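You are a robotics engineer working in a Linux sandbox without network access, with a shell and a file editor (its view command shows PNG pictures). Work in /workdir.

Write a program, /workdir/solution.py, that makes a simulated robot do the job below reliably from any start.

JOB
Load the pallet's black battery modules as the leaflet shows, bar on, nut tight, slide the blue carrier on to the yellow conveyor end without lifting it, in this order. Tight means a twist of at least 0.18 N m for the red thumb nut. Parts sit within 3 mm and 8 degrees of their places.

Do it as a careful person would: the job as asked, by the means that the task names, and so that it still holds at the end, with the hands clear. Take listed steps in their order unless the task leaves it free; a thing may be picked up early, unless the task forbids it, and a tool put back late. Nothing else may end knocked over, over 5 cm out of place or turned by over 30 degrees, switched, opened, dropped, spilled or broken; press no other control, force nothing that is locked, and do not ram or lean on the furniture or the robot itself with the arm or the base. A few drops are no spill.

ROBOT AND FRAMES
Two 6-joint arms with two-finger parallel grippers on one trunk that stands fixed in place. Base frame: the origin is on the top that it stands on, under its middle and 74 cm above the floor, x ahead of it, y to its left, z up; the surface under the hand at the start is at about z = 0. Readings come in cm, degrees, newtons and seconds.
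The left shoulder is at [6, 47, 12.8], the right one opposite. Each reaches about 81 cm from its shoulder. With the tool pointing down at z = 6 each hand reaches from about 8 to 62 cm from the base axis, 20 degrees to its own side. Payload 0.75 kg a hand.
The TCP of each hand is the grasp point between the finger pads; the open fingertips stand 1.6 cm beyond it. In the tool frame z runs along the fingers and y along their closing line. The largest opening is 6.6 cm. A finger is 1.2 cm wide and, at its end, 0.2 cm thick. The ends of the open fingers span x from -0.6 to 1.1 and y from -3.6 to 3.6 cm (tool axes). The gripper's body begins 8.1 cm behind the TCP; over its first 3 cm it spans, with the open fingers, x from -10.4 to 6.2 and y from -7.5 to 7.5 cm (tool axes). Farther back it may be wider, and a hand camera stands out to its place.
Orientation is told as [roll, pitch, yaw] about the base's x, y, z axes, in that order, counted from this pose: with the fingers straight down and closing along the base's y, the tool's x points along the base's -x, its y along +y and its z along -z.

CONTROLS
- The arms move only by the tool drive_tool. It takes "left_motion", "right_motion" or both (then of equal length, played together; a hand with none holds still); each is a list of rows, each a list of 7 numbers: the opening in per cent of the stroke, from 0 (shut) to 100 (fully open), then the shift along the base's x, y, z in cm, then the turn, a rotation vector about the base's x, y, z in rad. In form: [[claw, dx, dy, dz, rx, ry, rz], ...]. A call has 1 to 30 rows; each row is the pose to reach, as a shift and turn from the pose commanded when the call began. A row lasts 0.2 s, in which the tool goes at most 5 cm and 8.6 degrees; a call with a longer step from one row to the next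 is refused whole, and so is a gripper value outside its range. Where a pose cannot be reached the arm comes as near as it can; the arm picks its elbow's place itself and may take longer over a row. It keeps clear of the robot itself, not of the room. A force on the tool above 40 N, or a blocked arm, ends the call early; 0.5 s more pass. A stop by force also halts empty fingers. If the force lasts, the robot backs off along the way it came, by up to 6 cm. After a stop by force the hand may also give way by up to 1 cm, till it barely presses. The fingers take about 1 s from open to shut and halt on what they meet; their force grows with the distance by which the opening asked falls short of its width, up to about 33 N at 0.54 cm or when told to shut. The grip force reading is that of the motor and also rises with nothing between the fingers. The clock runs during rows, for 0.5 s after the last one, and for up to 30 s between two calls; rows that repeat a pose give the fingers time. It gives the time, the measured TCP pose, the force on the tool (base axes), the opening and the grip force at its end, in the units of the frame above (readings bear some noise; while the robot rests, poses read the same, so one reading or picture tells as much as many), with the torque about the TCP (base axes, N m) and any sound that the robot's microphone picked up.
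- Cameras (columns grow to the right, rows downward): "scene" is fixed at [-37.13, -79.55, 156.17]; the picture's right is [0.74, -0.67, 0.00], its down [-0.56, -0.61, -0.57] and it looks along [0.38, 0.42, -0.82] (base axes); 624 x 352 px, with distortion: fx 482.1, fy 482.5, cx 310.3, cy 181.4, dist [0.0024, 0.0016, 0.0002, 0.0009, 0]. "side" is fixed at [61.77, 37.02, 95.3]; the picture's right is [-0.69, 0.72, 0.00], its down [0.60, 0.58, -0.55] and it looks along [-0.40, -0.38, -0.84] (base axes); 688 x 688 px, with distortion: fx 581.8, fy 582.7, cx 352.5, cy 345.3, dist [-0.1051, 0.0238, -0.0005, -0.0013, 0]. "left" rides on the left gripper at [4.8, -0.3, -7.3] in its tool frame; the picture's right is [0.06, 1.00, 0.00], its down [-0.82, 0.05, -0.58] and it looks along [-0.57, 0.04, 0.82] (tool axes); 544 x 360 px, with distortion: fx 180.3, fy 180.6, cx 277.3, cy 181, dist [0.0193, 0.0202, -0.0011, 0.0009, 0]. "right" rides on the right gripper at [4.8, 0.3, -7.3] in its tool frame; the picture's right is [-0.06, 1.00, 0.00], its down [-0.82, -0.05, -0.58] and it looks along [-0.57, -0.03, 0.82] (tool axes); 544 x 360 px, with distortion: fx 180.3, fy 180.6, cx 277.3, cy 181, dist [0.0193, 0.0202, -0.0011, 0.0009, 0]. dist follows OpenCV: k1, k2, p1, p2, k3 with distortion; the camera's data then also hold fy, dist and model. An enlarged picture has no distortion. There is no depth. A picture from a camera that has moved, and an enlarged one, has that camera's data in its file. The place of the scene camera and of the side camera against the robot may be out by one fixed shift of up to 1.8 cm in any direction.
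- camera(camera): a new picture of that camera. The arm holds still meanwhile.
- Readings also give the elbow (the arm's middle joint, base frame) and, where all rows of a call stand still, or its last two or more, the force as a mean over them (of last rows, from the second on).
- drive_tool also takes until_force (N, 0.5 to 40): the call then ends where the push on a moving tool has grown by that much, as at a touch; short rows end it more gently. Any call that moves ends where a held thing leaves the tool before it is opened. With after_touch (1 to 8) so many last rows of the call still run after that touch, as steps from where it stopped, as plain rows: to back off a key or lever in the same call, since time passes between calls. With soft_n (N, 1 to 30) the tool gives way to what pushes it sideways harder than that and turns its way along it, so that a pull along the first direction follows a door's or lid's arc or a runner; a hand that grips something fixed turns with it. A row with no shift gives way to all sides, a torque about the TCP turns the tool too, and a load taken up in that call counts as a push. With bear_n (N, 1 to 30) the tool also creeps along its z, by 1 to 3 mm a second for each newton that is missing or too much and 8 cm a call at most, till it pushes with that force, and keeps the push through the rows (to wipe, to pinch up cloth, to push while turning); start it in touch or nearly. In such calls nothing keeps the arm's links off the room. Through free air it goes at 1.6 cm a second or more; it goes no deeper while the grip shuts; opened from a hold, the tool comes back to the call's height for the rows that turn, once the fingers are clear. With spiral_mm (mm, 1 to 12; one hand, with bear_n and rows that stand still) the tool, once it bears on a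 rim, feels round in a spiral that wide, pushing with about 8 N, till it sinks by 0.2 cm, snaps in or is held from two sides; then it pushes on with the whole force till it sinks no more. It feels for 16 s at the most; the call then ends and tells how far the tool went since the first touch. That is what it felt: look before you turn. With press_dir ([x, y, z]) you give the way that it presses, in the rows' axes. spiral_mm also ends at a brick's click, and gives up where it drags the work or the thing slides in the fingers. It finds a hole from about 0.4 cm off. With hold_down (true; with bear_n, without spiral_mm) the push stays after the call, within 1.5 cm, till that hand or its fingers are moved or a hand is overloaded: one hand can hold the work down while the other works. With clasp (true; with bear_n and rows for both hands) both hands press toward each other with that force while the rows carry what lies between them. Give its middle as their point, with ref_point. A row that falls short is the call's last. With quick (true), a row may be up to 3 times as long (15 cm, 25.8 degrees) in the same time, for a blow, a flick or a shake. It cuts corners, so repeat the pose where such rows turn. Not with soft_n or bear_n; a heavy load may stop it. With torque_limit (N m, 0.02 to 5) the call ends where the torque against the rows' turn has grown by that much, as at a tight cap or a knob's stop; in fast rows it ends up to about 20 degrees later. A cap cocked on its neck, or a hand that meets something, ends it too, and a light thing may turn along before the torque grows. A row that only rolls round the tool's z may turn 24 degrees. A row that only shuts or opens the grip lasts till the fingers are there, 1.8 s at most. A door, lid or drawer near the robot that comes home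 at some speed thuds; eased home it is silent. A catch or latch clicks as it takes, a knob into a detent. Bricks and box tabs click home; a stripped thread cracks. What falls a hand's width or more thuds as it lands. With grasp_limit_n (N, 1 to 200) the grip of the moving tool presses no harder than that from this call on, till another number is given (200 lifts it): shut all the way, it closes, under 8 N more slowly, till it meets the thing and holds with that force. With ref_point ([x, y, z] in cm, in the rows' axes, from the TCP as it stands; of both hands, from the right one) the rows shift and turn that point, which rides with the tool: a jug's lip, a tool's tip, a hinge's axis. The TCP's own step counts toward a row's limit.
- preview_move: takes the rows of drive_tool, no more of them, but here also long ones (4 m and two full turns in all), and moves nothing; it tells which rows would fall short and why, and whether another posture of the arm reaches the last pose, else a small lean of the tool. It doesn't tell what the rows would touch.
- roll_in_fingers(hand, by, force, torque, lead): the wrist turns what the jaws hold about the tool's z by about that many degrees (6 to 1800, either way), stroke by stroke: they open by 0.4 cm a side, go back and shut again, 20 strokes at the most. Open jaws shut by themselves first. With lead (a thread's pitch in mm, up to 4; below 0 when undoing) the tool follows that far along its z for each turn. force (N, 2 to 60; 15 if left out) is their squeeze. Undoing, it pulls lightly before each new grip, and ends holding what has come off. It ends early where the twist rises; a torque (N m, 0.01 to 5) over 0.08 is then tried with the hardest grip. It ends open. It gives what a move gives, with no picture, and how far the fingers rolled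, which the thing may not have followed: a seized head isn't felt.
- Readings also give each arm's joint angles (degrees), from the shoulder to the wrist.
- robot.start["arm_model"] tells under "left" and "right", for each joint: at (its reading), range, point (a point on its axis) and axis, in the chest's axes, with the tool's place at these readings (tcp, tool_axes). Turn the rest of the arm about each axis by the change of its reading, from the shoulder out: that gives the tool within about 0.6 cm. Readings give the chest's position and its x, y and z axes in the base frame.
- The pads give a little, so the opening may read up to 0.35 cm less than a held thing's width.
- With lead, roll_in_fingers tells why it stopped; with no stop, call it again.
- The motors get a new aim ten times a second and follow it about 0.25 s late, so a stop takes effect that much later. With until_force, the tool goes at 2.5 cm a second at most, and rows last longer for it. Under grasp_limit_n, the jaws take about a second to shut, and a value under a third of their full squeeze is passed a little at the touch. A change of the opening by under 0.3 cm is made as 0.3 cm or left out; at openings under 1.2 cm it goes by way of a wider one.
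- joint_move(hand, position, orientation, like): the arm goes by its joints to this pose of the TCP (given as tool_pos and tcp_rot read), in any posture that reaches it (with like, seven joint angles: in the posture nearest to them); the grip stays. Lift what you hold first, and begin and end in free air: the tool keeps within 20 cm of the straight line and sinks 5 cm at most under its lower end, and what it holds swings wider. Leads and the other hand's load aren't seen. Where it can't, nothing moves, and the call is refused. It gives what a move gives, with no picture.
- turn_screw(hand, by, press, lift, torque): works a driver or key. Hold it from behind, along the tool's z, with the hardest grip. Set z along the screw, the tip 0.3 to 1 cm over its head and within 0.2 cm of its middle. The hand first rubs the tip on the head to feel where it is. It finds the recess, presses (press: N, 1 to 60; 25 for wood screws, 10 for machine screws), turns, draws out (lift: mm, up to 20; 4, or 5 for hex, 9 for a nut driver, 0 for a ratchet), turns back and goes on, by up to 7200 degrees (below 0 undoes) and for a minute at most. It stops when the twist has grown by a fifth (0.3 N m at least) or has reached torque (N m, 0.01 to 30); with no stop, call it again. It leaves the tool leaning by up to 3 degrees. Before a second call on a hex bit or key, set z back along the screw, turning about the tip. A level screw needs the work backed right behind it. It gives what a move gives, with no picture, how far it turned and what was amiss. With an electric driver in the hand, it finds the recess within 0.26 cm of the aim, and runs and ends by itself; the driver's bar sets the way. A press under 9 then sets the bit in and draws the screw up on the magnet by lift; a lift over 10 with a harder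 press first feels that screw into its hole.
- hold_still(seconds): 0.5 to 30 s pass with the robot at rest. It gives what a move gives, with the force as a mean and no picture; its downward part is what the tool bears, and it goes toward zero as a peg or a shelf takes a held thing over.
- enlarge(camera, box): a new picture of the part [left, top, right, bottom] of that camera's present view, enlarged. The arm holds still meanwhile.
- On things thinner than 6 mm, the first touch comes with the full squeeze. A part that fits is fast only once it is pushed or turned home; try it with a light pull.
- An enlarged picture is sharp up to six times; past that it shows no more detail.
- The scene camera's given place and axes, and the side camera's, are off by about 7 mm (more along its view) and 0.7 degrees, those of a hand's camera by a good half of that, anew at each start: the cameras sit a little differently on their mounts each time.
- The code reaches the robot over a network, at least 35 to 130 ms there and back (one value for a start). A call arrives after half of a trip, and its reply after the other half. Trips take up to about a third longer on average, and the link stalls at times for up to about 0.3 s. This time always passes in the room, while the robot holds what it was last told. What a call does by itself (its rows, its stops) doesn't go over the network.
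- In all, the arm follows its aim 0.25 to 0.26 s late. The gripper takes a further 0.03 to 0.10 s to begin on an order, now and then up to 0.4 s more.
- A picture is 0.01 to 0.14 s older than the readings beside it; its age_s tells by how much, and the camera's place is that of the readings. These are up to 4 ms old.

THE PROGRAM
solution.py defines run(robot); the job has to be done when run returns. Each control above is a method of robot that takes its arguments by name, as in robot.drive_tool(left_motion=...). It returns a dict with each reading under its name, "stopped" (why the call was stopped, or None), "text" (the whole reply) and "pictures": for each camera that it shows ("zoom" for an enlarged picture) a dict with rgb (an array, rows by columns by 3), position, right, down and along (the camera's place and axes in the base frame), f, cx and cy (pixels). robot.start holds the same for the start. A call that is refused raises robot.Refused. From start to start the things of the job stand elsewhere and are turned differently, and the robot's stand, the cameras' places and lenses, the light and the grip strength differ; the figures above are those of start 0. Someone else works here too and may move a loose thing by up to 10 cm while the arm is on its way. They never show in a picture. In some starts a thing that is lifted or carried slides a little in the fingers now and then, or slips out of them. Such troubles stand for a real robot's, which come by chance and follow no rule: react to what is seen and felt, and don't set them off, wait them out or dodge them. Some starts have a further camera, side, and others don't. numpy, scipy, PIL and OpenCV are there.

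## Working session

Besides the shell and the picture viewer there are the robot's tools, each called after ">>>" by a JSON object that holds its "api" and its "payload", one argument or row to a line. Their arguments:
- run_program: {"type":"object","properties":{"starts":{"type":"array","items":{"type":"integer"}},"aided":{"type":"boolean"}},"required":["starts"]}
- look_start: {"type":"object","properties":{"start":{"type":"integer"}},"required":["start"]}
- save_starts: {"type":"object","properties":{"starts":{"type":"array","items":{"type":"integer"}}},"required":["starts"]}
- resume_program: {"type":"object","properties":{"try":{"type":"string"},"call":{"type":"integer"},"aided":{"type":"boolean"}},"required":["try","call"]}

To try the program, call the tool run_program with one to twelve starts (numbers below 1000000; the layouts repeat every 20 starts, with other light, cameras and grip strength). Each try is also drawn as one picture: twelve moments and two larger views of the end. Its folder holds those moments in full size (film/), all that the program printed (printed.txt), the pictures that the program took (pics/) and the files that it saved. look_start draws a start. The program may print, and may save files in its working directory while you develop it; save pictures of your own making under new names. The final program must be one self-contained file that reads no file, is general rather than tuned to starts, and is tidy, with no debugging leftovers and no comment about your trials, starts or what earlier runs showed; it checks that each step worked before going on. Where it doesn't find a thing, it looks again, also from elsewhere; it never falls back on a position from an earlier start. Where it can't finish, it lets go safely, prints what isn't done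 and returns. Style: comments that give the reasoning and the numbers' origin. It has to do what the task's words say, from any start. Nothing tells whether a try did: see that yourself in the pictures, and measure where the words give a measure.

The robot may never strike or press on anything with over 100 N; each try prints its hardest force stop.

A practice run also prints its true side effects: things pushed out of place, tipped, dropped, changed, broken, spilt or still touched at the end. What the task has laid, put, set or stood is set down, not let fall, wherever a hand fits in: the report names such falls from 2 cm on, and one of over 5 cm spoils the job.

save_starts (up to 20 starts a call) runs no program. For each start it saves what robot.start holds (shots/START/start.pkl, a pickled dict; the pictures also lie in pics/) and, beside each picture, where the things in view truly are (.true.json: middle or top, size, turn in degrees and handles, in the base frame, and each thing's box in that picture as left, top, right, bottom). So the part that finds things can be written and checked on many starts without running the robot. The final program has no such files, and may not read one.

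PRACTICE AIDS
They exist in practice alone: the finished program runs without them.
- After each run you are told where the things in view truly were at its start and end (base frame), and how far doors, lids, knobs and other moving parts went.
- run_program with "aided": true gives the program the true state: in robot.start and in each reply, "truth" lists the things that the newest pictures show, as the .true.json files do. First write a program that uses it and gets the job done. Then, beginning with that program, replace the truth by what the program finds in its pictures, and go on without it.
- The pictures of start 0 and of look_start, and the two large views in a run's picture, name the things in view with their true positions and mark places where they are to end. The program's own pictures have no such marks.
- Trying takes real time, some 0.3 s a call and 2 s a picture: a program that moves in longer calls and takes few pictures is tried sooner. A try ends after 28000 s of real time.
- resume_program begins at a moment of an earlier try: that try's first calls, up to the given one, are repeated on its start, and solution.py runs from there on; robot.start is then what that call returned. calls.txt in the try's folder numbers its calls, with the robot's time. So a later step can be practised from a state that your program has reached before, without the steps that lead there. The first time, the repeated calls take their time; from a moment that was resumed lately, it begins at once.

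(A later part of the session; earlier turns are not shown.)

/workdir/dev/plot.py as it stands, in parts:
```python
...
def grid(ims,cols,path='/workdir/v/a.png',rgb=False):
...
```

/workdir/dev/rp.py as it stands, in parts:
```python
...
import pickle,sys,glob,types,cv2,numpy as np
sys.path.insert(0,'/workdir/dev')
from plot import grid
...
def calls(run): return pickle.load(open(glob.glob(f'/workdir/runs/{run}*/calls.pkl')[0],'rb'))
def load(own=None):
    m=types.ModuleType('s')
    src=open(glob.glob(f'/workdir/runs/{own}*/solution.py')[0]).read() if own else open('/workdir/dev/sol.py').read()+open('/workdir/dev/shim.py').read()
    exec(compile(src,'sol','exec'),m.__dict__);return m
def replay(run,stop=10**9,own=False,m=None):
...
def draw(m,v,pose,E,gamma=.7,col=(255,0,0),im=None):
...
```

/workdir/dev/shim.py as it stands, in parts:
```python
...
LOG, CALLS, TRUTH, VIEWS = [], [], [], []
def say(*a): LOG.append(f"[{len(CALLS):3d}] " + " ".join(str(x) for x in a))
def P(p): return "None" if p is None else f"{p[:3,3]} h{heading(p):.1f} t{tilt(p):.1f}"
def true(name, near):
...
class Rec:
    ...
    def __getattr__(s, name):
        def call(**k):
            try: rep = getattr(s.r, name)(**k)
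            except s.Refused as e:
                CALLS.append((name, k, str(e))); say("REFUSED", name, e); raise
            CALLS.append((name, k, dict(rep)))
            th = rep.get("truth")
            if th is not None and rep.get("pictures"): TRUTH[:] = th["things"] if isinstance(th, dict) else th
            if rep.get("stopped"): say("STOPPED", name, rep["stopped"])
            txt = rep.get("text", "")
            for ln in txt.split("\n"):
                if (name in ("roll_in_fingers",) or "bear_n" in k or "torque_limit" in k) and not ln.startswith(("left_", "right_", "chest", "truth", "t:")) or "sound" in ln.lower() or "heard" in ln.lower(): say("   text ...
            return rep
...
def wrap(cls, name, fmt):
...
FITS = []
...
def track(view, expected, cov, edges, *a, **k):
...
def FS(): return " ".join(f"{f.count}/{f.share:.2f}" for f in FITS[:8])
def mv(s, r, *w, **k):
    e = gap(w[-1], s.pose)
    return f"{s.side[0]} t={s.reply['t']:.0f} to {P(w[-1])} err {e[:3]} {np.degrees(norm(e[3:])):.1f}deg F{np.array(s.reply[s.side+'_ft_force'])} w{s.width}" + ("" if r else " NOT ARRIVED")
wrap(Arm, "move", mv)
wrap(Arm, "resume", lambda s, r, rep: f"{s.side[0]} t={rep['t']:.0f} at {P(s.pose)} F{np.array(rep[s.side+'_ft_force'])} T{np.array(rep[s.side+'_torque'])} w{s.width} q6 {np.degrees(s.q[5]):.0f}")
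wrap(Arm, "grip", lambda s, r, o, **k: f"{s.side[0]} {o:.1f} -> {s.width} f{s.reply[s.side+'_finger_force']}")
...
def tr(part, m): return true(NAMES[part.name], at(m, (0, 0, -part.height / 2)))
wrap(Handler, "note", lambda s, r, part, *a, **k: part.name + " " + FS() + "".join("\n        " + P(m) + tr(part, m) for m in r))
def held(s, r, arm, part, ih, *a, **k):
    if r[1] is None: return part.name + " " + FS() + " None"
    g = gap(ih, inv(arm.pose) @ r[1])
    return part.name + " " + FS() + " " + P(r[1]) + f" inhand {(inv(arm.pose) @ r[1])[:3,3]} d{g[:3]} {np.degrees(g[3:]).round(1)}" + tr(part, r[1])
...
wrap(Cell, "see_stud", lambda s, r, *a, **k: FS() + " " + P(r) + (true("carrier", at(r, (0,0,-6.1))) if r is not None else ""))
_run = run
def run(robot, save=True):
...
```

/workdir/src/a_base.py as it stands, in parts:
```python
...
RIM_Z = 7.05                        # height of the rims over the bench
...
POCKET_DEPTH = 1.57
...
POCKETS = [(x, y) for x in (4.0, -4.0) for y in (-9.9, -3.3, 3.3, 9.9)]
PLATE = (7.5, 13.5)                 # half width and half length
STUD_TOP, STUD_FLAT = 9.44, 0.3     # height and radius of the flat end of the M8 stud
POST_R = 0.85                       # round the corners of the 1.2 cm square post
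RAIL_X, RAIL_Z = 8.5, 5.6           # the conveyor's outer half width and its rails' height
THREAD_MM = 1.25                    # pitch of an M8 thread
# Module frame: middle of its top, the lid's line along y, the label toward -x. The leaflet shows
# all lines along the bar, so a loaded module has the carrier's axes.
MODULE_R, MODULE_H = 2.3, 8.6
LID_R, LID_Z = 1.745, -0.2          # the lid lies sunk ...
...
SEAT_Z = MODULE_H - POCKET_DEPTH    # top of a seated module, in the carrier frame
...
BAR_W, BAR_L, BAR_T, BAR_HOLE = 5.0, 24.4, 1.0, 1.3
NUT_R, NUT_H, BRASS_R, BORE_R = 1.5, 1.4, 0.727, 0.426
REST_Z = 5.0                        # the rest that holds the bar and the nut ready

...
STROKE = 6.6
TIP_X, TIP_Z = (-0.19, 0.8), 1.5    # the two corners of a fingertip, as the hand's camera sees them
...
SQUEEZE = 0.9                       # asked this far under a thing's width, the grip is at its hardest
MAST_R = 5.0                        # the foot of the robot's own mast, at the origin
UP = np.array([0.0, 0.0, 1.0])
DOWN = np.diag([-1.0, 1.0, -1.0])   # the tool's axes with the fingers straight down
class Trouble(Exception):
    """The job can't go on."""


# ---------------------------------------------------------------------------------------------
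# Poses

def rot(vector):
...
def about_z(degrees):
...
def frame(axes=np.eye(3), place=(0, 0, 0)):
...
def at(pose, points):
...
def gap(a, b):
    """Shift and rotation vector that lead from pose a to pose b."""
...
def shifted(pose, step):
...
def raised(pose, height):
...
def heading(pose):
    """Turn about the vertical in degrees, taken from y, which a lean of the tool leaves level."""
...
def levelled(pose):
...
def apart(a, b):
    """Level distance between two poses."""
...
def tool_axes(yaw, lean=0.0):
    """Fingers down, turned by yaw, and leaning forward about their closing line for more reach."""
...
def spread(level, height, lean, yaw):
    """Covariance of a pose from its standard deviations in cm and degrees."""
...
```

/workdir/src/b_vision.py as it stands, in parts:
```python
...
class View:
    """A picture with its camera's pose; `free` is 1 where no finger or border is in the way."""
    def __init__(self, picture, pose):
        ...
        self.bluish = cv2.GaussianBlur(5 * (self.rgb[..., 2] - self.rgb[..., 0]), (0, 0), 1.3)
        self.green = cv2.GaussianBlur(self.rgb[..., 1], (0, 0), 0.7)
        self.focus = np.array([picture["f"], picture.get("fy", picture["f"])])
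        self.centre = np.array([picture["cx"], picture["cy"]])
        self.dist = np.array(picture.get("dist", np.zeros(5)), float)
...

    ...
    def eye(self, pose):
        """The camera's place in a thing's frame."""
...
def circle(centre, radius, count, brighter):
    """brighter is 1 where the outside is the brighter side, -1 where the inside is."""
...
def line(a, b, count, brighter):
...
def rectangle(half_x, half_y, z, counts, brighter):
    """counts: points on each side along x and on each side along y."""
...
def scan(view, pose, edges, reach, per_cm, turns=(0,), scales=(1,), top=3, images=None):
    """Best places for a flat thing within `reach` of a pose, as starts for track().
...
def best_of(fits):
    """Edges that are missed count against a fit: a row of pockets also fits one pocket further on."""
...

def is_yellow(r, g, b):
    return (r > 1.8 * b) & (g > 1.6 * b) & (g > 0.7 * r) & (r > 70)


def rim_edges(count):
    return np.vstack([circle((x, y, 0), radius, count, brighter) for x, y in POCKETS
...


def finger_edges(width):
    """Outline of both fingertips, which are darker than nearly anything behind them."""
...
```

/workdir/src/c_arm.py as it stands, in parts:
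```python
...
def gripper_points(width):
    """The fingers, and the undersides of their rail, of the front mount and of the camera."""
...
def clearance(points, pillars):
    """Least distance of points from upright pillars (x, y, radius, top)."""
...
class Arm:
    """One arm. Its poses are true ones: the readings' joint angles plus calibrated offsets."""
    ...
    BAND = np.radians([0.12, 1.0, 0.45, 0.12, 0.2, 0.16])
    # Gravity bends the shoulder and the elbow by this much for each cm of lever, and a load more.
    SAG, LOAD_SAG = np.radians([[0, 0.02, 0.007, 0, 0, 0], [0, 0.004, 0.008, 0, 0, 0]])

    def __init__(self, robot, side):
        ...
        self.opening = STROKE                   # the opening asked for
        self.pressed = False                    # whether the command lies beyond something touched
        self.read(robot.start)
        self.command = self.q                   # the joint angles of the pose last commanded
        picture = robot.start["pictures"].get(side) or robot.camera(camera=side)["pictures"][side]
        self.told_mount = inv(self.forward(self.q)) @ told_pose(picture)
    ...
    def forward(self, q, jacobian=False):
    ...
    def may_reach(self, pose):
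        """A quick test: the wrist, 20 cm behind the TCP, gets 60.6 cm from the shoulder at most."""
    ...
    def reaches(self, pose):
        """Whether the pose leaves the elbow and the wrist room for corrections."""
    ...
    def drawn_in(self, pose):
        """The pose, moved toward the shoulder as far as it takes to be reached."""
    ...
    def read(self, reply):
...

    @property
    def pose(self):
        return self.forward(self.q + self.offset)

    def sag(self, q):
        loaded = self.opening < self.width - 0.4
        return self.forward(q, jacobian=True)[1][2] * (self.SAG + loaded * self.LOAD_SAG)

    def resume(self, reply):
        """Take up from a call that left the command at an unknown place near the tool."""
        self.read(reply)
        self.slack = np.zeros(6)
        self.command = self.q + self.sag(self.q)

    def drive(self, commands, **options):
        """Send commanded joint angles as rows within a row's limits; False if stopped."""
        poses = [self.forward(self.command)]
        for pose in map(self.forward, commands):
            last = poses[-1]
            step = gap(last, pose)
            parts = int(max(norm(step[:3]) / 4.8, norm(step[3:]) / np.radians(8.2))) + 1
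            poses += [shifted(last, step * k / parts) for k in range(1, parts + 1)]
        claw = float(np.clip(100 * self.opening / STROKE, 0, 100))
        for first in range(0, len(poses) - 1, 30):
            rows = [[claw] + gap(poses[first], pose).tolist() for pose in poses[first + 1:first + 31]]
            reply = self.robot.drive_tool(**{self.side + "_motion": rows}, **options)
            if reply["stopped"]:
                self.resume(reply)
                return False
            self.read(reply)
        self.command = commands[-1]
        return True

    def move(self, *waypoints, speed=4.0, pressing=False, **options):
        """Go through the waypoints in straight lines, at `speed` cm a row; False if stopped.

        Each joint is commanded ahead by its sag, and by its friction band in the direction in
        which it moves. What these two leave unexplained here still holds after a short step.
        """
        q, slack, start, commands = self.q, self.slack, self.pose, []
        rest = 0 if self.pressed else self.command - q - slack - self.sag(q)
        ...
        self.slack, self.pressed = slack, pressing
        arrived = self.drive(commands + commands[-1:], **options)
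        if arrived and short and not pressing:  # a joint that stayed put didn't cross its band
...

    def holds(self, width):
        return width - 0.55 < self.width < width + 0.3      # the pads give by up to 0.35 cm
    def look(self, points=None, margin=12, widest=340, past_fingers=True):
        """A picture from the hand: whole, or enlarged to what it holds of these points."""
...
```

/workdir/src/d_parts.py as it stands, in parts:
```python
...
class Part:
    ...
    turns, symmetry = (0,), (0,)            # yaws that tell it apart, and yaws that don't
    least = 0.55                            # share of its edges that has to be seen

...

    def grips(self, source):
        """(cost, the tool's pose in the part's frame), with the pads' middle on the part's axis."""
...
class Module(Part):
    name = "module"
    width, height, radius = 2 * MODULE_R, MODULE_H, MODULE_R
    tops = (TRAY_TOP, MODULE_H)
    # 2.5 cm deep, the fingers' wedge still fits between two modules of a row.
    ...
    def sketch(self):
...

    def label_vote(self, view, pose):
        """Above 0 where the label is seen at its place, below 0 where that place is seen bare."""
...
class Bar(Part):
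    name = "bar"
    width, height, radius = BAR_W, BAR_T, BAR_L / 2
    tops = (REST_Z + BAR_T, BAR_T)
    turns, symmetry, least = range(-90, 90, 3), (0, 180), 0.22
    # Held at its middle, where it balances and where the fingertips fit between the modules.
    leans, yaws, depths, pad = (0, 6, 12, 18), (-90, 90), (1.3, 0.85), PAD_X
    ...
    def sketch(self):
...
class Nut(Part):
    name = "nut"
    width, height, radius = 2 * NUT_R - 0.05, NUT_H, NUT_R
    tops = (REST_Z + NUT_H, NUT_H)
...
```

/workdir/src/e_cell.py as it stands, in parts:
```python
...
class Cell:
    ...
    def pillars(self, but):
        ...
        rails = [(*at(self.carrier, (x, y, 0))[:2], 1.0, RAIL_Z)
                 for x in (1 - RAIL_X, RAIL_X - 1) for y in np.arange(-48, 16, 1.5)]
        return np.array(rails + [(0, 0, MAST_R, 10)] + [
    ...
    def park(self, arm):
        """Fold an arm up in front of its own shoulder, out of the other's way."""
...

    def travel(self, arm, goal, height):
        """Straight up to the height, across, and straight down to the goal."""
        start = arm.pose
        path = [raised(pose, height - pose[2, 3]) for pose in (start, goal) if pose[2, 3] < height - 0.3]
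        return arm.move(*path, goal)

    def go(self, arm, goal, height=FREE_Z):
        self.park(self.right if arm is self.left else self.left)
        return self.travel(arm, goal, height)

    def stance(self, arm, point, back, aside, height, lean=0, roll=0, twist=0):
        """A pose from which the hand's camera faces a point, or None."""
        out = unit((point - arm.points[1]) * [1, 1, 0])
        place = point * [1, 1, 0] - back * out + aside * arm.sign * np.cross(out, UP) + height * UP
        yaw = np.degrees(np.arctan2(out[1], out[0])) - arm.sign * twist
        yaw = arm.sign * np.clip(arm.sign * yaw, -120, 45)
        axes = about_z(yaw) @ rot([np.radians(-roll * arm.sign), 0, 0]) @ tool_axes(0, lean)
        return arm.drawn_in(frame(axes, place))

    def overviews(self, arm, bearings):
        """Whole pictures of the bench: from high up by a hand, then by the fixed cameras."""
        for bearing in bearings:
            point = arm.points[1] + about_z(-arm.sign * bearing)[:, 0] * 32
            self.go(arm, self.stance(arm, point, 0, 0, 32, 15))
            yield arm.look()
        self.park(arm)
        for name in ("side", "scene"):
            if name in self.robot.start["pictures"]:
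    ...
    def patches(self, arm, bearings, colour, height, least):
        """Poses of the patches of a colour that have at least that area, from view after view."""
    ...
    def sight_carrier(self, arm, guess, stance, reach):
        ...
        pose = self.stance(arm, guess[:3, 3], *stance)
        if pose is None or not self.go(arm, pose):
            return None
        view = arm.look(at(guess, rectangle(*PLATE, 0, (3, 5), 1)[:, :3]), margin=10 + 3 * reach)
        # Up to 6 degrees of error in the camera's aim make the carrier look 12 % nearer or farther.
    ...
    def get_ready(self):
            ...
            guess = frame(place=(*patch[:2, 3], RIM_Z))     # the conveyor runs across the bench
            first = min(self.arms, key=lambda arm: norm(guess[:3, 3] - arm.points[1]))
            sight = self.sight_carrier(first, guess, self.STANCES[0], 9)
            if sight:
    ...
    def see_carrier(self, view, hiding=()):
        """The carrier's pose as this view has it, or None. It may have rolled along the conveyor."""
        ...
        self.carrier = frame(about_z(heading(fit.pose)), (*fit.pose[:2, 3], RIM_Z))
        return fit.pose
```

View /workdir/v/a.png

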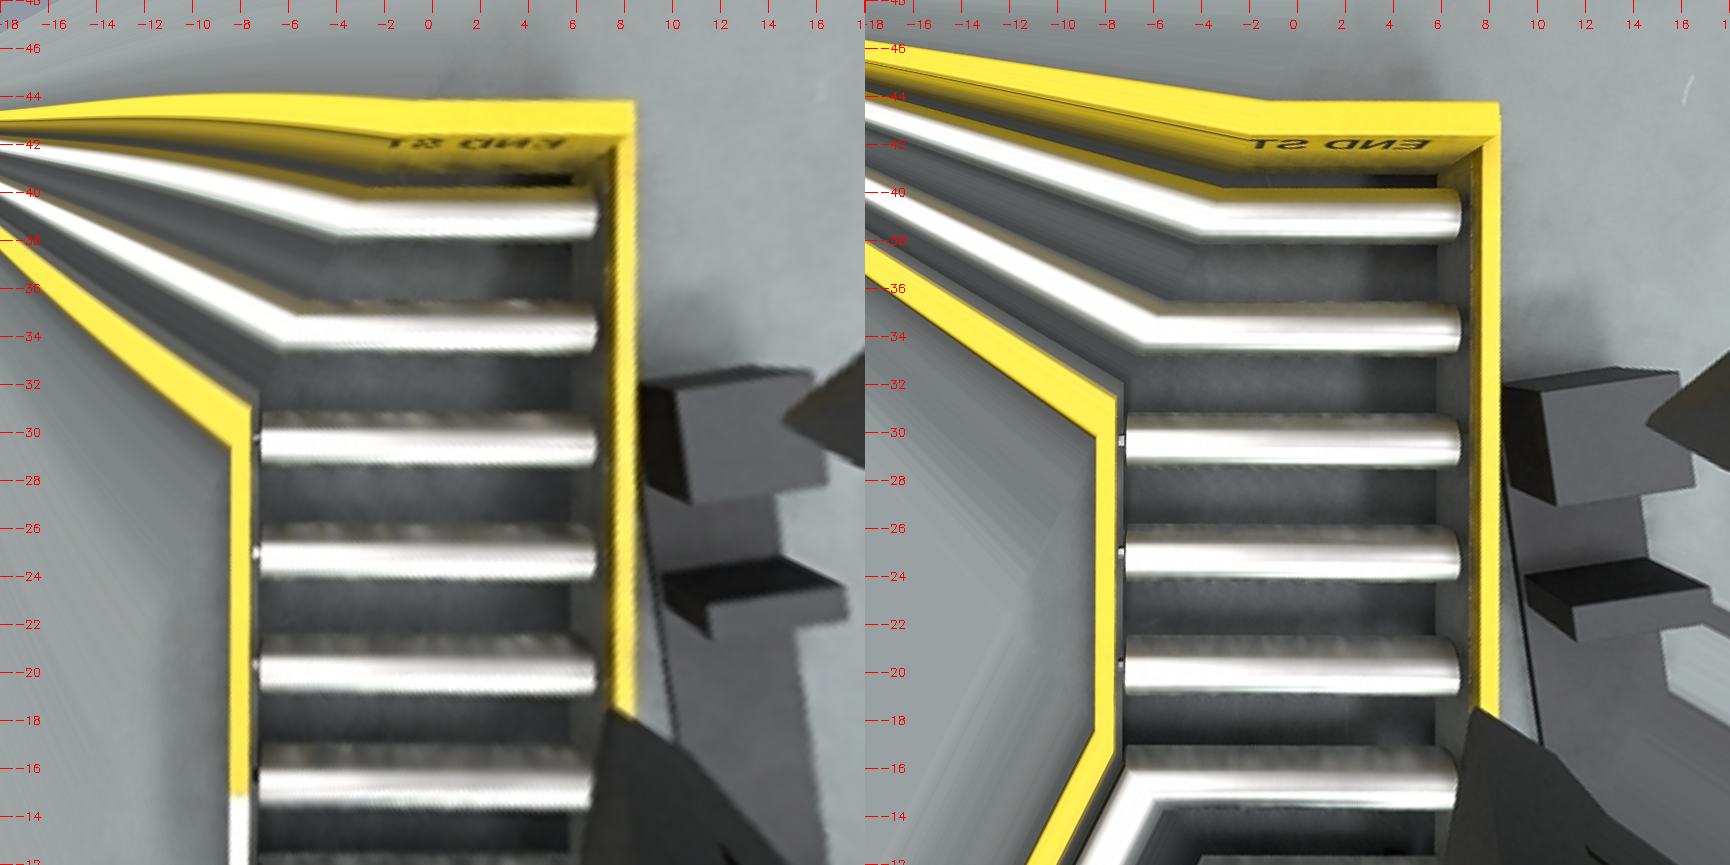

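```bash
cd /workdir && cp -r src src_old1 && python3 - <<'E'
def sub(f,a,b,n=1):
    s=open(f).read(); assert s.count(a)>=1,(f,a); open(f,'w').write(s.replace(a,b) if n==0 else s.replace(a,b,n))
def cut(f,a,b,new):
    s=open(f).read(); i=s.index(a); j=s.index(b,i) if b else len(s); open(f,'w').write(s[:i]+new+s[j:])
A='src/a_base.py'
sub(A,'''STUD_TOP, STUD_FLAT = 9.44, 0.3     # height and radius of the flat end of the M8 stud
''','''STUD_TOP = 9.44
STUD_R, STUD_FLAT = 0.4, 0.3        # radii of the M8 stud and of its flat end, inside a 45 degree chamfer
''')
sub(A,'''RAIL_X, RAIL_Z = 8.5, 5.6           # the conveyor's outer half width and its rails' height
THREAD_MM = 1.25                    # pitch of an M8 thread
''','''RAIL_IN, RAIL_X, RAIL_Z = 7.6, 8.45, 5.6    # the conveyor's inner and outer half widths, its height
STOP_T, STOP_Z = 1.2, 6.8           # thickness and height of the yellow end stop
''')
sub(A,'''REST_Z = 5.0 ''','''NUT_FREE = 0.65                     # so far the nut slips over the stud before its thread begins
REST_Z = 5.0 ''')
sub(A,'''    """The job can't go on."""
''','''    """The job can't go on."""


class Mishap(Exception):
    """A step went wrong: see how things stand, and try again."""
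''')
C='src/c_arm.py'
sub(C,'''        self.pressed = False                    # whether the command lies beyond something touched
''','''        self.pressed = False                    # whether the command lies beyond something touched
        self.unsure = False                     # whether a stop has left the command ill known
        self.held, self.in_hand = None, None    # the part in the fingers, and its pose in the tool frame
''')
cut(C,'    def sag(self, q):','    def move(self','''    @property
    def push(self):
        """The upward force on the tool, the joints' friction included."""
        return self.reply[self.side + "_ft_force"][2]

    def holding(self, pose):
        """The tool's pose that brings the held part to this one."""
        return pose @ inv(self.in_hand)

    def sag(self, q):
        weight = self.held.weight if self.held else 0
        return self.forward(q, jacobian=True)[1][2] * (self.SAG + weight * self.LOAD_SAG)

    def send(self, steps, command, **options):
        """Send steps as rows, with the opening asked for; gives why the call stopped, if it did."""
        rows = [[100 * self.opening / STROKE, *map(float, step)] for step in steps]
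        self.read(self.robot.drive_tool(**{self.side + "_motion": rows}, **options))
        stopped, self.command = self.reply["stopped"], command
        if stopped:     # the command is now where the tool was, and the tool has sunk a little since
            self.command, self.slack, self.unsure = self.q + self.sag(self.q) / 2, np.zeros(6), True
        return stopped

    def drive(self, commands):
        """Go through commanded joint angles, in rows within a row's limits of 5 cm and 8.6 degrees."""
        poses = [self.forward(self.command)]
        for pose in map(self.forward, commands):
            last = poses[-1]
            step = gap(last, pose)
            parts = int(max(norm(step[:3]) / 4.8, norm(step[3:]) / np.radians(8.2))) + 1
            poses += [shifted(last, step * k / parts) for k in range(1, parts + 1)]
        for first in range(0, len(poses) - 1, 30):
            stopped = self.send([gap(poses[first], pose) for pose in poses[first + 1:first + 31]], commands[-1])
            if self.held and not self.holds(self.held.width):
                self.held = None
                raise Mishap("it slipped out of the fingers")
            if stopped:
                raise Mishap(stopped)

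    def roll(self, degrees, **options):
        """Turn the wrist alone, clockwise as seen from above; False if that was stopped."""
        axis = self.forward(self.command)[:3, 2]
        angles = np.radians(np.linspace(0, degrees, int(abs(degrees) / 23) + 2))
        command = self.command - self.sign * angles[-1] * np.eye(6)[5]
        return not self.send([(0, 0, 0, *axis * angle) for angle in angles], command, **options)

    @property
    def wrist(self):
        """The wrist's angle in degrees, counted like roll()."""
        return -self.sign * np.degrees(self.command[5])

    def renew_command(self):
        """Rows count from the command, so after a stop it is set anew, by an absolute move."""
        pose = self.forward(self.command)
        angles = Rotation.from_matrix(pose[:3, :3] @ DOWN).as_euler("xyz", degrees=True)
        try:
            self.read(self.robot.joint_move(hand=self.side, position=pose[:3, 3].tolist(),
                                            orientation=angles.tolist()))
        except self.robot.Refused:
            return
        self.slack = np.clip(self.command - self.q - self.sag(self.q), -self.BAND, self.BAND)
        self.unsure, self.pressed = False, True

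''')
sub(C,'''    def move(self, *waypoints, speed=4.0, pressing=False, **options):
        """Go through the waypoints in straight lines, at `speed` cm a row; False if stopped.
''','''    def move(self, *waypoints, speed=4.0, pressing=False):
        """Go through the waypoints in straight lines, at `speed` cm a row.
''')
cut(C,'        arrived = self.drive(commands','    def holds(self','''        self.drive(commands + commands[-1:])
        if short and not pressing:              # a joint that stayed put didn't cross its band
            self.slack = np.clip(slack + q - self.q, -self.BAND, self.BAND)

    def settle(self, goal, point=(0, 0, TIP_Z), within=0.06):
        """Correct until a point that rides with the tool is that near its place, sideways."""
        for _ in range(4):
            miss = at(goal, point) - at(self.pose, point)
            turn = np.degrees(norm(gap(self.pose, goal)[3:]))
            if norm(miss[:2]) < within and abs(miss[2]) < 0.12 + 2 * within and turn < 0.5 + 4 * within:
                break
            if miss[2] < -0.5 and self.push > 15:
                raise Mishap("something is in the hand's way")
            self.move(goal)

    def press(self, goal, force):
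        """Go down to a pose, and command ever deeper until the soft joints push with that force."""
        for depth in (0.35, 0.9, 1.5, 2.2):
            self.move(raised(goal, -depth), speed=1.0, pressing=True)
            if self.push > force:
                break

    def grip(self, opening):
        self.opening, self.held = min(opening, STROKE), None
        self.drive([self.command] * 3)

''')
sub(C,'''    # Gravity bends the shoulder and the elbow by this much for each cm of lever, and a load more.
    SAG, LOAD_SAG = np.radians([[0, 0.02, 0.007, 0, 0, 0], [0, 0.004, 0.008, 0, 0, 0]])''',
'''    # Gravity bends the shoulder and the elbow by this much for each cm of lever, and for each N held.
    SAG, LOAD_SAG = np.radians([[0, 0.02, 0.007, 0, 0, 0], [0, 0.0014, 0.0028, 0, 0, 0]])''')
D='src/d_parts.py'
sub(D,'''    width, height, radius = 2 * MODULE_R, MODULE_H, MODULE_R
''','''    width, height, radius, weight = 2 * MODULE_R, MODULE_H, MODULE_R, 2.8
''')
sub(D,'width, height, radius = BAR_W, BAR_T, BAR_L / 2','width, height, radius, weight = BAR_W, BAR_T, BAR_L / 2, 2.8')
sub(D,'width, height, radius = 2 * NUT_R - 0.05, NUT_H, NUT_R','width, height, radius, weight = 2 * NUT_R - 0.05, NUT_H, NUT_R, 0.2')
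sub(D,'''    def grips(self, source):''','''    def standing(self, view, pose):
        """The pose of a part that stands about; the fit's small tilt is only noise."""
        return levelled(pose)

    def grips(self, source):''')
sub(D,'''    def label_vote(self, view, pose):''','''    def standing(self, view, pose):
        """The rib has two ends, which the label tells apart; else keep to what was known."""
        known = [old for old in self.loose if apart(old, pose) < 1.2]
        ends = [levelled(pose) @ frame(about_z(turn)) for turn in (0, 180)]
        return max(ends, key=lambda end: self.label_vote(view, end)
                   + 1.2 * np.sign(end[:3, 0] @ (known[0] if known else np.eye(4))[:3, 0]))

    def label_vote(self, view, pose):''')
V='src/b_vision.py'
sub(V,'''        self.green = cv2.GaussianBlur(self.rgb[..., 1], (0, 0), 0.7)
''','''        self.green = cv2.GaussianBlur(self.rgb[..., 1], (0, 0), 0.7)
        self.yellowish = cv2.GaussianBlur(self.rgb[..., 1] - self.rgb[..., 2], (0, 0), 1.0)
''')
cut(V,'def is_yellow','def rim_edges','')
sub(V,'def finger_edges(width):','''def end_edges():
    """The yellow rails and the back of the stop, in the frame of a carrier that has arrived."""
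    z, back = RAIL_Z - RIM_Z, -PLATE[1] - STOP_T
    rails = [line((side * x, 1 - PLATE[1], z), (side * x, PLATE[1], z), 24, (side * inward, 0, 0))
             for side in (-1, 1) for x, inward in ((RAIL_IN, 1), (RAIL_X, -1))]
    stop = line((-RAIL_IN, back, STOP_Z - RIM_Z), (RAIL_IN, back, STOP_Z - RIM_Z), 48, (0, 1, 0))
    return np.vstack(rails + [stop])


def finger_edges(width):''')
E_='src/e_cell.py'
cut(E_,'    def travel(self','    def stance(self','''    def travel(self, arm, goal, height):
        """Straight up to the height, across, and straight down to the goal."""
        if arm.unsure:
            arm.move(raised(arm.pose, max(height - arm.pose[2, 3], 0)))
            arm.renew_command()
        path = [raised(pose, height - pose[2, 3]) for pose in (arm.pose, goal) if pose[2, 3] < height - 0.3]
        arm.move(*path, goal)

    def go(self, arm, goal, height=FREE_Z):
        self.park(self.right if arm is self.left else self.left)
        self.travel(arm, goal, height)

    def nearer(self, pose):
        """Both arms, the one nearer to a pose first."""
        return sorted(self.arms, key=lambda arm: norm(pose[:3, 3] - arm.points[1]))

    def look_down(self, arm, middle, reach):
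        """A picture from above of a strip along a pose's y, `reach` to either side of it.

        The fingers leave a band free that is centred 11 degrees ahead of the camera's foot.
        """
        yaw = arm.sign * ((arm.sign * heading(middle) + 127) % 180 - 127)
        ahead = about_z(yaw)[:, 0] * (4.8 - np.tan(np.radians(11)) * (37.3 - middle[2, 3]))
        self.go(arm, arm.drawn_in(frame(tool_axes(yaw), middle[:3, 3] * [1, 1, 0] + ahead + 30 * UP)))
        return arm.look(at(middle, rectangle(7, reach, 0, (2, 2), 1)[:, :3]), widest=400)

''')
sub(E_,'''            first = min(self.arms, key=lambda arm: norm(guess[:3, 3] - arm.points[1]))
''','''            first = self.nearer(guess)[0]
''')
sub(E_,'''        if pose is None or not self.go(arm, pose):
            return None
''','''        if pose is None:
            return None
        self.go(arm, pose)
''')
sub(E_,'for x in (1 - RAIL_X, RAIL_X - 1) for','for x in (-RAIL_IN, RAIL_IN) for')
open(E_,'a').write('''    def see_stud(self, view):
        """Correct the carrier's place by the end of its stud; False if that isn't near its place."""
        edges = np.vstack([circle(UP * 0, STUD_FLAT, 32, 1), circle(UP * (STUD_FLAT - STUD_R), STUD_R, 32, 1)])
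        images = [view.grey, -view.grey]        # bright steel may glare or look dull
        starts = scan(view, raised(self.carrier, STUD_TOP), edges, 0.7, 45, images=images)
        fit = best_of(track(view, start, spread(0.1, 0.02, 0.1, 0.1), edges, widths=(3, 2, 1.5), images=images)
                      for start in starts)
        if fit.count < 0.6 * len(edges):
            return False
        self.carrier = frame(self.carrier[:3, :3], (*fit.pose[:2, 3], RIM_Z))
        return True

    def see_load(self, arm):
        """Find the loaded carrier anew from above, by the pattern of its lids; gives the picture."""
        lids = np.vstack([circle((*POCKETS[pocket], SEAT_Z + LID_Z), LID_R, 32, -1) for pocket in self.loaded])
        for along in (0, -10, 10):
            middle = self.carrier @ frame(place=(0, along, SEAT_Z))
            view = self.look_down(arm, middle, 14)
            images = self.module.images(view)
            starts = scan(view, raised(middle, -SEAT_Z), lids, 11, 9, images=images)
            fit = best_of(track(view, start, spread(0.5, 0.3, 0.3, 1), lids, widths=(4, 3, 2, 2), images=images)
                          for start in starts)
            if fit.count > 0.5 * len(lids):
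                self.carrier = frame(self.carrier[:3, :3], (*fit.pose[:2, 3], RIM_Z))
                return view
        raise Trouble("the loaded carrier isn't to be seen")


''')
s=open(E_).read(); open(E_,'w').write(s.replace('        return fit.pose\n\n\n    def see_stud','        return fit.pose\n\n    def see_stud'))
E
cat > src/f_handler.py <<'E'
# ---------------------------------------------------------------------------------------------
# Finding, taking and carrying a part

class Handler(Cell):
    HOVER = 1.5             # a carried part waits this far above its place for the last look

    def note(self, part, view, middle, reach, tops):
        """Bring the list of loose parts up to date with what a view shows round a pose."""
        seen = []
        taken = [self.seat(pocket) for pocket in self.loaded] if part is self.module else []
        for top in tops:
            plane = frame(place=(*middle[:2, 3], top))
            for pose in part.spot(view, plane, reach, part.STANDING, part.turns, top=12):
                if all(apart(pose, other) > 3 for other in seen + taken):
                    seen.append(part.standing(view, pose))
        if part is self.module:
            part.loose = seen + [old for old in part.loose if all(apart(old, new) > 4 for new in seen)]
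        elif seen:
            part.loose = seen[:1]
        return seen

    def hints(self, part):
        """Poses where a whole picture suggests such a part."""
        if part is self.module:
            yield from self.patches(self.left, (35, 0, 70), is_brown, 5, 80)
        elif part is self.nut:
            yield from self.patches(self.right, (15, 50, -15), is_red, part.tops[0], 2.5)
        else:
            plane = frame(place=(35, -20, part.tops[0]))
            for view in self.overviews(self.right, (30, 60, 0)):
                yield from scan(view, plane, part.sketch(), 32, 4, part.turns, top=2)

    def missing(self, part):
        return (len(POCKETS) - len(self.loaded) if part is self.module else 1) - len(part.loose)

    def look_for(self, part, place, steps):
        """Look down at a place, and at these steps from it, until no part is missing."""
        for step in steps:
            middle = frame(place[:3, :3], (*at(place, (*step, 0))[:2], part.tops[0]))
            arm = self.nearer(middle)[0]
            if part is self.module:
                self.note(part, self.look_down(arm, middle, 15), middle, 17, part.tops)
            else:
                self.note(part, self.look_down(arm, middle, 9), middle, 9, part.tops)
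            if self.missing(part) <= 0:
                break

    def survey(self, part):
        for place in self.hints(part):
            self.look_for(part, place, [(0, 0), (-5, 0), (5, 0)] if part is self.module else [(0, 0)])
            if part.loose:
                return
        raise Trouble(f"no {part.name} is to be seen")

    def search(self, part, place):
        """Look round the place where a part went missing: it may have been moved, or have rolled."""
        ring = [(0, 0), (-11, 0), (11, 0), (0, -15), (0, 15)]
        self.look_for(part, frame(place=place[:3, 3]), ring)

    def carry_height(self, part, source, target):
        """Height for a part's top at which it clears all that stands near its way."""
        way = np.linspace(source[:2, 3], target[:2, 3], 60)
        tops = [top for x, y, radius, top in self.pillars(source)
                if norm(way - (x, y), axis=1).min() < radius + part.radius + 1.5]
        if part is not self.module:     # the fingers' tips hang nearly as low as these flat parts
            tops.append(RIM_Z + STUD_TOP)
        return max(tops + [RIM_Z]) + 1.8 + part.height

    def room(self, part, tool, pillars):
        near = pillars[norm(pillars[:, :2] - tool[:2, 3], axis=1) < 20]
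        return clearance(at(tool, gripper_points(part.opening)), near) if len(near) else 9.0

    def plan(self, arm, part, source, target):
        """The grip with most room at both ends and the target's turn for it; None if out of reach."""
        pillars, height = self.pillars(source), self.carry_height(part, source, target)
        options = []
        for cost, grip in part.grips(source):
            for turned in (target @ frame(about_z(turn)) for turn in part.symmetry):
                ends = [source @ grip, turned @ grip]
                if all(arm.may_reach(end) for end in ends):
                    room = min(self.room(part, end, pillars) for end in ends)
                    twist = sum(abs(heading(end) + 40 * arm.sign) for end in ends)
                    if room > 0.2:
                        options.append((cost + 3 * max(0.9 - room, 0) + 0.002 * twist, grip, turned))
        for _, grip, turned in sorted(options, key=lambda option: option[0]):
            if all(arm.reaches(raised(end, up) @ grip) for end in (turned, source)
                   for up in (height - end[2, 3], 0)):
                return grip, turned
        return None

    def bench_place(self, part):
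        """A free spot that both arms reach, between the mast and the conveyor."""
        x = min((MAST_R + self.carrier[0, 3] - RAIL_X) / 2 + 2, 15)
        spots = [frame(place=(x, y, part.height)) for y in (-3, -5, -1, -7, 1, 3)]
        return max(spots, key=lambda spot: min([apart(spot, other) for other in self.module.loose] + [13]))

    def take(self, arm, part, source, grip):
        """Look at a part from just above, and grasp it; False if it stands otherwise than planned."""
        depth = -at(grip, (0, 0, TIP_Z))[2]
        arm.opening = part.opening
        self.go(arm, raised(source @ grip, depth + 2.2))
        view = arm.look(at(source, circle(UP * 0, 8 if part is self.module else 4, 12, 1)[:, :3]), margin=0)
        seen = self.note(part, view, source, 11 if part is self.module else 3, [source[2, 3]])
        part.loose = [other for other in part.loose if other is not source]
        seen = [pose for pose in seen if apart(source, pose) < 1.2]
        if not seen:
            if self.missing(part) > 0:
                raise Mishap("it is no longer where it was")
            return False
        found = min((seen[0] @ frame(about_z(turn)) for turn in part.symmetry),
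                    key=lambda pose: norm(gap(source, pose)[3:]))
        if part is self.nut:
            found = frame(source[:3, :3], found[:3, 3])
        tool = found @ grip
        if norm(gap(source, found)[3:]) > np.radians(8) or self.room(part, tool, self.pillars(found)) < 0.1:
            return False
        part.loose = [other for other in part.loose if other is not seen[0]]
        arm.move(raised(tool, depth + 0.7), tool, speed=2.5)
        arm.settle(tool, within=0.2 if part is self.module else 0.1)
        in_hand = inv(arm.pose) @ found
        arm.grip(part.width - SQUEEZE)
        if not arm.holds(part.width):
            raise Mishap("the fingers missed it")
        arm.held, arm.in_hand = part, in_hand
        return True

    def see_held(self, arm, points=np.zeros((0, 3))):
        """A picture of the held part and of these points; brings arm.in_hand up to date.

        Between two pads a part slides along them, or swings about their closing line.
        """
        part, expected = arm.held, arm.pose @ arm.in_hand
        ring = circle(UP * 0, part.width / 2 + 0.6, 8, 1)[:, :3]
        view = arm.look(np.vstack([at(expected, ring), points]))
        for swing in (0, 15, -15):
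            guess = arm.pose @ frame(rot([0, np.radians(swing), 0])) @ arm.in_hand
            seen = part.spot(view, guess, 2, part.HELD, part.held_turns, np.linspace(0.8, 1.1, 7))
            if seen:
                arm.in_hand = inv(arm.pose) @ seen[0]
                break
        return view

    def carry(self, arm, goal, points=np.zeros((0, 3))):
        """Carry the held part over everything in between to above a pose, and look at it there."""
        source = arm.pose @ arm.in_hand
        height = self.carry_height(arm.held, source, goal)
        above = arm.holding(raised(goal, height - goal[2, 3]))
        self.go(arm, above, above[2, 3])
        return self.see_held(arm, points)

    def let_go(self, arm):
        """Ease the push first, or the hand would spring on when the fingers open."""
        part = arm.held
        arm.move(arm.pose, pressing=True)
        arm.grip(part.opening)
        arm.move(raised(arm.pose, part.depths[0] + 1.5), speed=2.5)

    def set_down(self, arm, spot):
        """Stand the held part on the bench."""
        part = arm.held
        self.carry(arm, spot)
        arm.move(arm.holding(raised(spot, self.HOVER)))
        arm.press(arm.holding(spot), 5)
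        spot = levelled(arm.pose @ arm.in_hand)
        self.let_go(arm)
        part.loose.append(spot)

    def put_aside(self, arm):
        """Free a hand of its part, turned as it is."""
        turn = levelled(arm.pose @ arm.in_hand)[:3, :3]
        self.set_down(arm, frame(turn, self.bench_place(arm.held)[:3, 3]))

    def fetch(self, part, target, fit):
        """Bring a part to its place and have fit(arm, target) put it in.

        One arm takes it all the way if it can; else it changes hands on the bench.
        """
        for _ in range(12):
            if not part.loose:
                self.survey(part)
            source = min(part.loose, key=lambda pose: (pose[2, 3] > part.height + 2, apart(pose, target)))
            near, far = self.nearer(target)
            bench = self.bench_place(part)
            for arm, goal in (near, target), (far, target), (far, bench), (near, bench):
                if plan := self.plan(arm, part, source, goal):
                    break
            else:
                raise Trouble(f"a {part.name} stands where no hand can take it")
            try:
                if self.take(arm, part, source, plan[0]):
                    (fit if goal is target else self.set_down)(arm, plan[1])
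                    if goal is target:
                        return
            except Mishap as mishap:
                print(f"The {part.name}: {mishap}.")
                if arm.held:
                    self.put_aside(arm)
                else:
                    arm.grip(part.opening)
                    self.search(part, arm.pose)
        raise Trouble(f"the {part.name} couldn't be brought to its place")


E
rm src/f_job.py; cat > src/g_job.py <<'E'
# ---------------------------------------------------------------------------------------------
# The job

class Job(Handler):
    TWIST = 0.26            # N m: well over the 0.18 asked for, and under the 0.33 at which the pads slip
    STROKE_END = 150        # degrees: the wrist turns from minus this to plus this, of its 175

    def insert_module(self, arm, seat, pocket):
        """Aim the module's foot at the pocket, both seen in one picture, and press it home."""
        self.carry(arm, seat)
        for _ in range(3):
            tool = arm.holding(seat)
            if not arm.may_reach(tool) or self.room(self.module, tool, self.pillars(seat)) < 0:
                raise Mishap("it sits askew in the fingers")
            arm.move(arm.holding(raised(seat, POCKET_DEPTH + self.HOVER)), speed=3)
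            view = self.see_held(arm, at(seat, circle(-UP * SEAT_Z, 7, 8, 1)[:, :3]))
            seat = self.seat(pocket, self.see_carrier(view, [(arm.pose @ arm.in_hand, MODULE_R, MODULE_H)]))
            arm.settle(arm.holding(raised(seat, POCKET_DEPTH + 0.6)), at(arm.in_hand, -UP * MODULE_H), 0.12)
            arm.press(arm.holding(seat), 7)
            self.see_held(arm)
            # On the rim it would stand 1.4 cm or more too high.
            if abs((arm.pose @ arm.in_hand)[2, 3] - seat[2, 3]) < 0.5:
                self.let_go(arm)
                self.loaded.append(pocket)
                return
        raise Mishap("it won't go into its pocket")

    def load_modules(self):
        """Fill the pockets, then look at all of them; what is amiss is taken and put in again."""
        part = self.module
        for _ in range(3):
            for pocket in range(len(POCKETS)):
                if pocket not in self.loaded:
                    self.fetch(part, self.seat(pocket), lambda arm, seat: self.insert_module(arm, seat, pocket))
            view = self.see_load(self.nearer(self.carrier)[0])
            part.loose = []
            for pocket in range(len(POCKETS)):
                seat = self.seat(pocket)
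                seen = part.spot(view, seat, 1.5, part.STANDING)
                if not seen or norm(gap(seat, seen[0])[:3]) > 0.6 or abs(heading(inv(seat) @ seen[0])) > 6:
                    self.loaded.remove(pocket)
                    part.loose += [levelled(pose) for pose in seen[:1]]
                    if not seen:
                        self.search(part, seat)
            if len(self.loaded) == len(POCKETS):
                return
        raise Trouble("the modules don't all sit as the leaflet shows")

    def aim_at_stud(self, arm, place, aside):
        """Hold the part beside the stud, so that one picture has both; gives the place, corrected."""
        on_carrier = inv(self.carrier) @ place
        for again in (False, True):
            if again:
                self.see_load(arm)
            place = self.carrier @ on_carrier
            view = self.carry(arm, frame(place=aside) @ place, at(self.carrier, circle(UP * STUD_TOP, 1.3, 8, 1)[:, :3]))
            if self.see_stud(view):
                break
        return self.carrier @ on_carrier

    def lay_bar(self, arm, place):
        """The hole clears the stud by 2.5 mm a side; then the post's chamfer leads it home."""
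        ahead = about_z(heading(arm.holding(place)))[:, 0]
        over = STUD_TOP - SEAT_Z
        for force in (9, 13, 17):
            place = self.aim_at_stud(arm, place, 2.5 * ahead + (-4.6, 0, 0))
            arm.move(arm.holding(raised(place, over + self.HOVER)), speed=2)
            arm.settle(arm.holding(raised(place, over + 0.7)), arm.in_hand[:3, 3], 0.12)
            arm.press(arm.holding(place), force)
            self.see_held(arm)
            # On the chamfer it would lie 0.65 cm or more too high.
            if abs((arm.pose @ arm.in_hand)[2, 3] - place[2, 3]) < 0.35:
                self.let_go(arm)
                return
        raise Mishap("it won't go over the post")

    def fit_bar(self):
        self.fetch(self.bar, raised(self.carrier, SEAT_Z + BAR_T), self.lay_bar)

    def start_nut(self, arm, place):
        """Slip the nut over the stud as far as its thread; it stays there by itself."""
        ahead = about_z(heading(arm.holding(place)))[:, 0]
        for force in (6, 8, 10):
            place = self.aim_at_stud(arm, place, 1.8 * ahead)
            arm.move(arm.holding(raised(place, 0.8)), speed=1.5)
            arm.settle(arm.holding(raised(place, 0.45)), at(arm.in_hand, -UP * NUT_H), 0.05)
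            arm.press(arm.holding(raised(place, -NUT_FREE)), force)
            self.see_held(arm)
            nut = arm.pose @ arm.in_hand
            if nut[2, 3] < place[2, 3] - NUT_FREE / 2 and apart(nut, place) < 0.4:
                arm.move(arm.pose, pressing=True)
                arm.grip(self.nut.opening)
                self.tighten(arm, nut)
                return
        raise Mishap("it won't go over the stud")

    def see_nut(self, arm, nut):
        view = arm.look(at(nut, circle(UP * 0, 2.4, 8, 1)[:, :3]))
        seen = self.nut.spot(view, levelled(nut), 1.2, self.nut.STANDING, scales=(0.92, 1, 1.08))
        if not seen:
            raise Mishap("it isn't on the stud")
        return levelled(seen[0])

    def tighten(self, arm, nut):
        """Run the nut down by strokes of the wrist, each centred anew, and pull it tight."""
        part, friction = self.nut, []
        seated = RIM_Z + SEAT_Z + BAR_T + NUT_H

        def twist():
            return arm.reply[arm.side + "_torque"][2]

        for _ in range(14):                 # its 8 mm of M8 thread take 8 strokes
            arm.roll(-self.STROKE_END - arm.wrist)
            nut = self.see_nut(arm, nut)
            tool = frame(tool_axes(heading(arm.pose)), nut[:3, 3] + UP * (TIP_Z - part.depths[0]))
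            arm.settle(tool, within=0.1)
            arm.grip(part.width - SQUEEZE)
            best = 0
            if arm.roll(self.STROKE_END - arm.wrist, torque_limit=0.12):
                friction.append(twist())
            else:
                # Seated, its twist grows by 0.005 N m a degree. Two readings halve the noise.
                readings = [0]
                while best < self.TWIST and len(readings) < 14 and arm.wrist < 168:
                    arm.roll(5)
                    readings.append(twist() - np.median(friction + [0.05]))
                    best = max(best, np.mean(readings[-2:]))
                    if readings[-1] < best - 0.1:
                        break               # the pads have slipped over a lobe
                arm.roll(-3)                # unwind the wrist, which has bent by that much
            arm.grip(part.opening)
            if best > self.TWIST - 0.04:
                nut = self.see_nut(arm, nut)
                if nut[2, 3] < seated + 0.35:
                    print(f"The nut is down on the bar, and tight with {best:.2f} N m.")
                    arm.move(raised(arm.pose, 4), speed=2.5)
                    arm.roll(-arm.wrist)
                    return
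                break
        arm.move(raised(arm.pose, 4), speed=2.5)
        arm.roll(-arm.wrist)
        raise Trouble("the nut doesn't come tight on the bar")

    def fit_nut(self):
        self.fetch(self.nut, raised(self.carrier, STUD_TOP + NUT_H), self.start_nut)

    def find_end(self, arm):
        """The carrier's place between the yellow rails, looked for down the conveyor."""
        for along in (-2.5, -1.7, -3.3):
            middle = self.carrier @ frame(place=(0, along * PLATE[1], 0))
            view = self.look_down(arm, middle, 22)
            images, edges = [view.yellowish], end_edges()
            fit = best_of(track(view, start, spread(0.5, 0.2, 0.3, 1), edges, widths=(4, 3, 2), images=images)
                          for start in scan(view, middle, edges, 10, 8, images=images))
            stop = track(view, fit.pose, spread(0.01, 0.01, 0.01, 0.01), edges[-48:], widths=(2.5,), images=images)
            if fit.count > 0.5 * len(edges) and stop.count > 20:
                return frame(self.carrier[:3, :3], (*fit.pose[:2, 3], RIM_Z))
        raise Trouble("the yellow end isn't to be seen")

    def send_off(self):
        """Hold the carrier by its bar and walk it up to the stop, at the height where it stands."""
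        arm = self.right
        end = self.find_end(arm)
        # Across the bar between the two leading pairs of modules, the fingertips just above them.
        grip = frame(tool_axes(90), (0, (POCKETS[0][1] + POCKETS[1][1]) / 2, SEAT_Z + 0.15 + TIP_Z))
        for _ in range(4):
            self.see_load(arm)
            if abs(at(inv(end), self.carrier[:3, 3])[1]) < 0.25:
                print("The carrier stands on the yellow end, against the stop.")
                return
            tool, arm.opening = self.carrier @ grip, STROKE
            self.go(arm, raised(tool, 2))
            arm.move(tool, speed=1.5)
            arm.settle(tool, within=0.15)
            arm.grip(BAR_W - SQUEEZE)
            if arm.holds(BAR_W):
                in_hand = inv(arm.pose) @ self.carrier
                # 5 cm a second; the last cm at half that, and 0.6 cm of the soft joints' give more.
                for short, speed in (1.0, 1.0), (-0.6, 0.4):
                    arm.move(end @ frame(place=(0, short, -0.2)) @ inv(in_hand), speed=speed, pressing=True)
                self.carrier = frame(end[:3, :3], (*(arm.pose @ in_hand)[:2, 3], RIM_Z))
            arm.grip(STROKE)
            arm.move(raised(arm.pose, 3), speed=1.5)
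        raise Trouble("the carrier doesn't stay at the stop")

    def withdraw(self):
        """Set down what a hand still holds, and take both hands clear."""
        for arm in self.arms:
            if arm.held:
                self.put_aside(arm)
        for arm in self.arms:
            arm.grip(max(arm.opening, min(arm.width + 0.9, STROKE)))
            self.park(arm)


def run(robot):
    job = Job(robot)
    steps = [("finding the carrier", job.get_ready), ("loading the modules", job.load_modules),
             ("putting the bar on", job.fit_bar), ("tightening the nut", job.fit_nut),
             ("sliding the carrier", job.send_off)]
    for number, (_, step) in enumerate(steps):
        try:
            step()
        except (Trouble, Mishap, robot.Refused) as trouble:
            print(f"Stopped: {trouble}. Not done: {', '.join(name for name, _ in steps[number:])}.")
            break
    try:
        job.withdraw()
    except (Mishap, robot.Refused) as trouble:
        print(f"The hands couldn't be taken clear: {trouble}.")
E
python3 - <<'E'
def sub(f,a,b,n=1):
    s=open(f).read(); assert s.count(a)>=1,(f,a); open(f,'w').write(s.replace(a,b) if n==0 else s.replace(a,b,n))
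D='/workdir/src/d_parts.py'
sub(D,'''    least = 0.55 ''','''    held_turns = (0,)
    least = 0.55 ''')
sub(D,'''    # Held at its middle''','''    held_turns = range(-6, 7, 3)
    # Held at its middle''')
S='/workdir/dev/shim.py'
s=open(S).read()
s=s.replace(''' + ("" if r else " NOT ARRIVED")''','')
a=s.index('wrap(Arm, "resume"'); b=s.index('\n',a)
s=s[:a]+'''wrap(Arm, "roll", lambda s, r, d, **k: f"{d:.0f} t={s.reply['t']:.0f} wrist {s.wrist:.0f} F{np.array(s.reply[s.side+'_ft_force'])} T{s.reply[s.side+'_torque'][2]} w{s.width}")
wrap(Arm, "renew_command", lambda s, r: f"{s.side[0]} unsure {s.unsure} slack {np.degrees(s.slack)}")'''+s[b:]
s=s.replace('(name in ("roll_in_fingers",) or "bear_n" in k or "torque_limit" in k) and not','False and not')
a=s.index('def held('); b=s.index('_run = run')
s=s[:a]+'''_sh = Handler.see_held
def see_held(s, arm, *a, **k):
    ih = arm.in_hand; FITS.clear()
    v = _sh(s, arm, *a, **k)
    g = gap(ih, arm.in_hand); p = arm.pose @ arm.in_hand
    say("see_held", arm.held.name, FS(), "None" if ih is arm.in_hand else P(p) + f" inhand {arm.in_hand[:3,3]} d{g[:3]} {np.degrees(g[3:]).round(1)}", tr(arm.held, p))
    return v
Handler.see_held = see_held
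wrap(Cell, "see_stud", lambda s, r, *a, **k: FS() + f" {r} " + P(s.carrier) + true("carrier", s.carrier[:3,3] + (0,0,3.3)))
wrap(Cell, "see_load", lambda s, r, *a, **k: FS() + " " + P(s.carrier) + true("carrier", s.carrier[:3,3] + (0,0,3.3)))
wrap(Job, "see_nut", lambda s, r, *a, **k: FS() + " " + P(r) + tr(s.nut, r))
wrap(Job, "find_end", lambda s, r, *a, **k: FS() + " " + P(r))
_print = print
def print(*a): say("PRINT", *a); _print(*a)
'''+s[b:]
s=s.replace('TRUTH[:] = th["things"] if isinstance(th, dict) else th','TRUTH[:] = th')
open(S,'w').write(s)
E
./build.sh dev/shim.py; cat > /tmp/x.py <<'E'
import sys; sys.path.insert(0,'/workdir/dev')
from rp import *
new=load(); ims=[]
for run,ns in (('008_start26',(154,155)),('009_start26',(12,46,47))):
    m=load(run); V={}
    f=m.Arm.look
    def g(s,*a,**k):
        v=f(s,*a,**k); V[len(m.CALLS)]=v; return v
    m.Arm.look=g; replay(run,m=m); C=calls(run)[1]
    for n in ns:
        v=new.View(list(C[n-1][2]['pictures'].values())[0],V[n].pose); v.free=V[n].free
        c=new.Cell.__new__(new.Cell); c.carrier=m.JOB.carrier.copy(); new.VIEWS.clear()
        c.see_stud(v); print(new.LOG[-1])
        _,v,fit,E=max(new.VIEWS,key=lambda x:x[2].count); ims.append(draw(new,v,fit.pose,E,1))
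grid(ims,3,rgb=True)
E
python3 /tmp/x.py
```

```text
Calibrated on 10 pictures, with a misfit of 0.9 sigma.
Stopped: the bar won't go on. Not done: putting the bar on, tightening the nut, sliding the carrier.
[  0] see_stud 43/0.67 16/0.25 True [32.24  4.87  7.05] h0.1 t0.0
[  0] see_stud 35/0.55 17/0.27 False [32.28  4.86  7.05] h0.1 t0.0
[  0] see_stud 42/0.66 20/0.31 8/0.12 True [32.23  4.87  7.05] h0.1 t0.0
[  0] see_stud 59/0.92 True [32.21  4.91  7.05] h0.1 t0.0
[  0] see_stud 45/0.70 True [32.22  4.89  7.05] h0.1 t0.0
```

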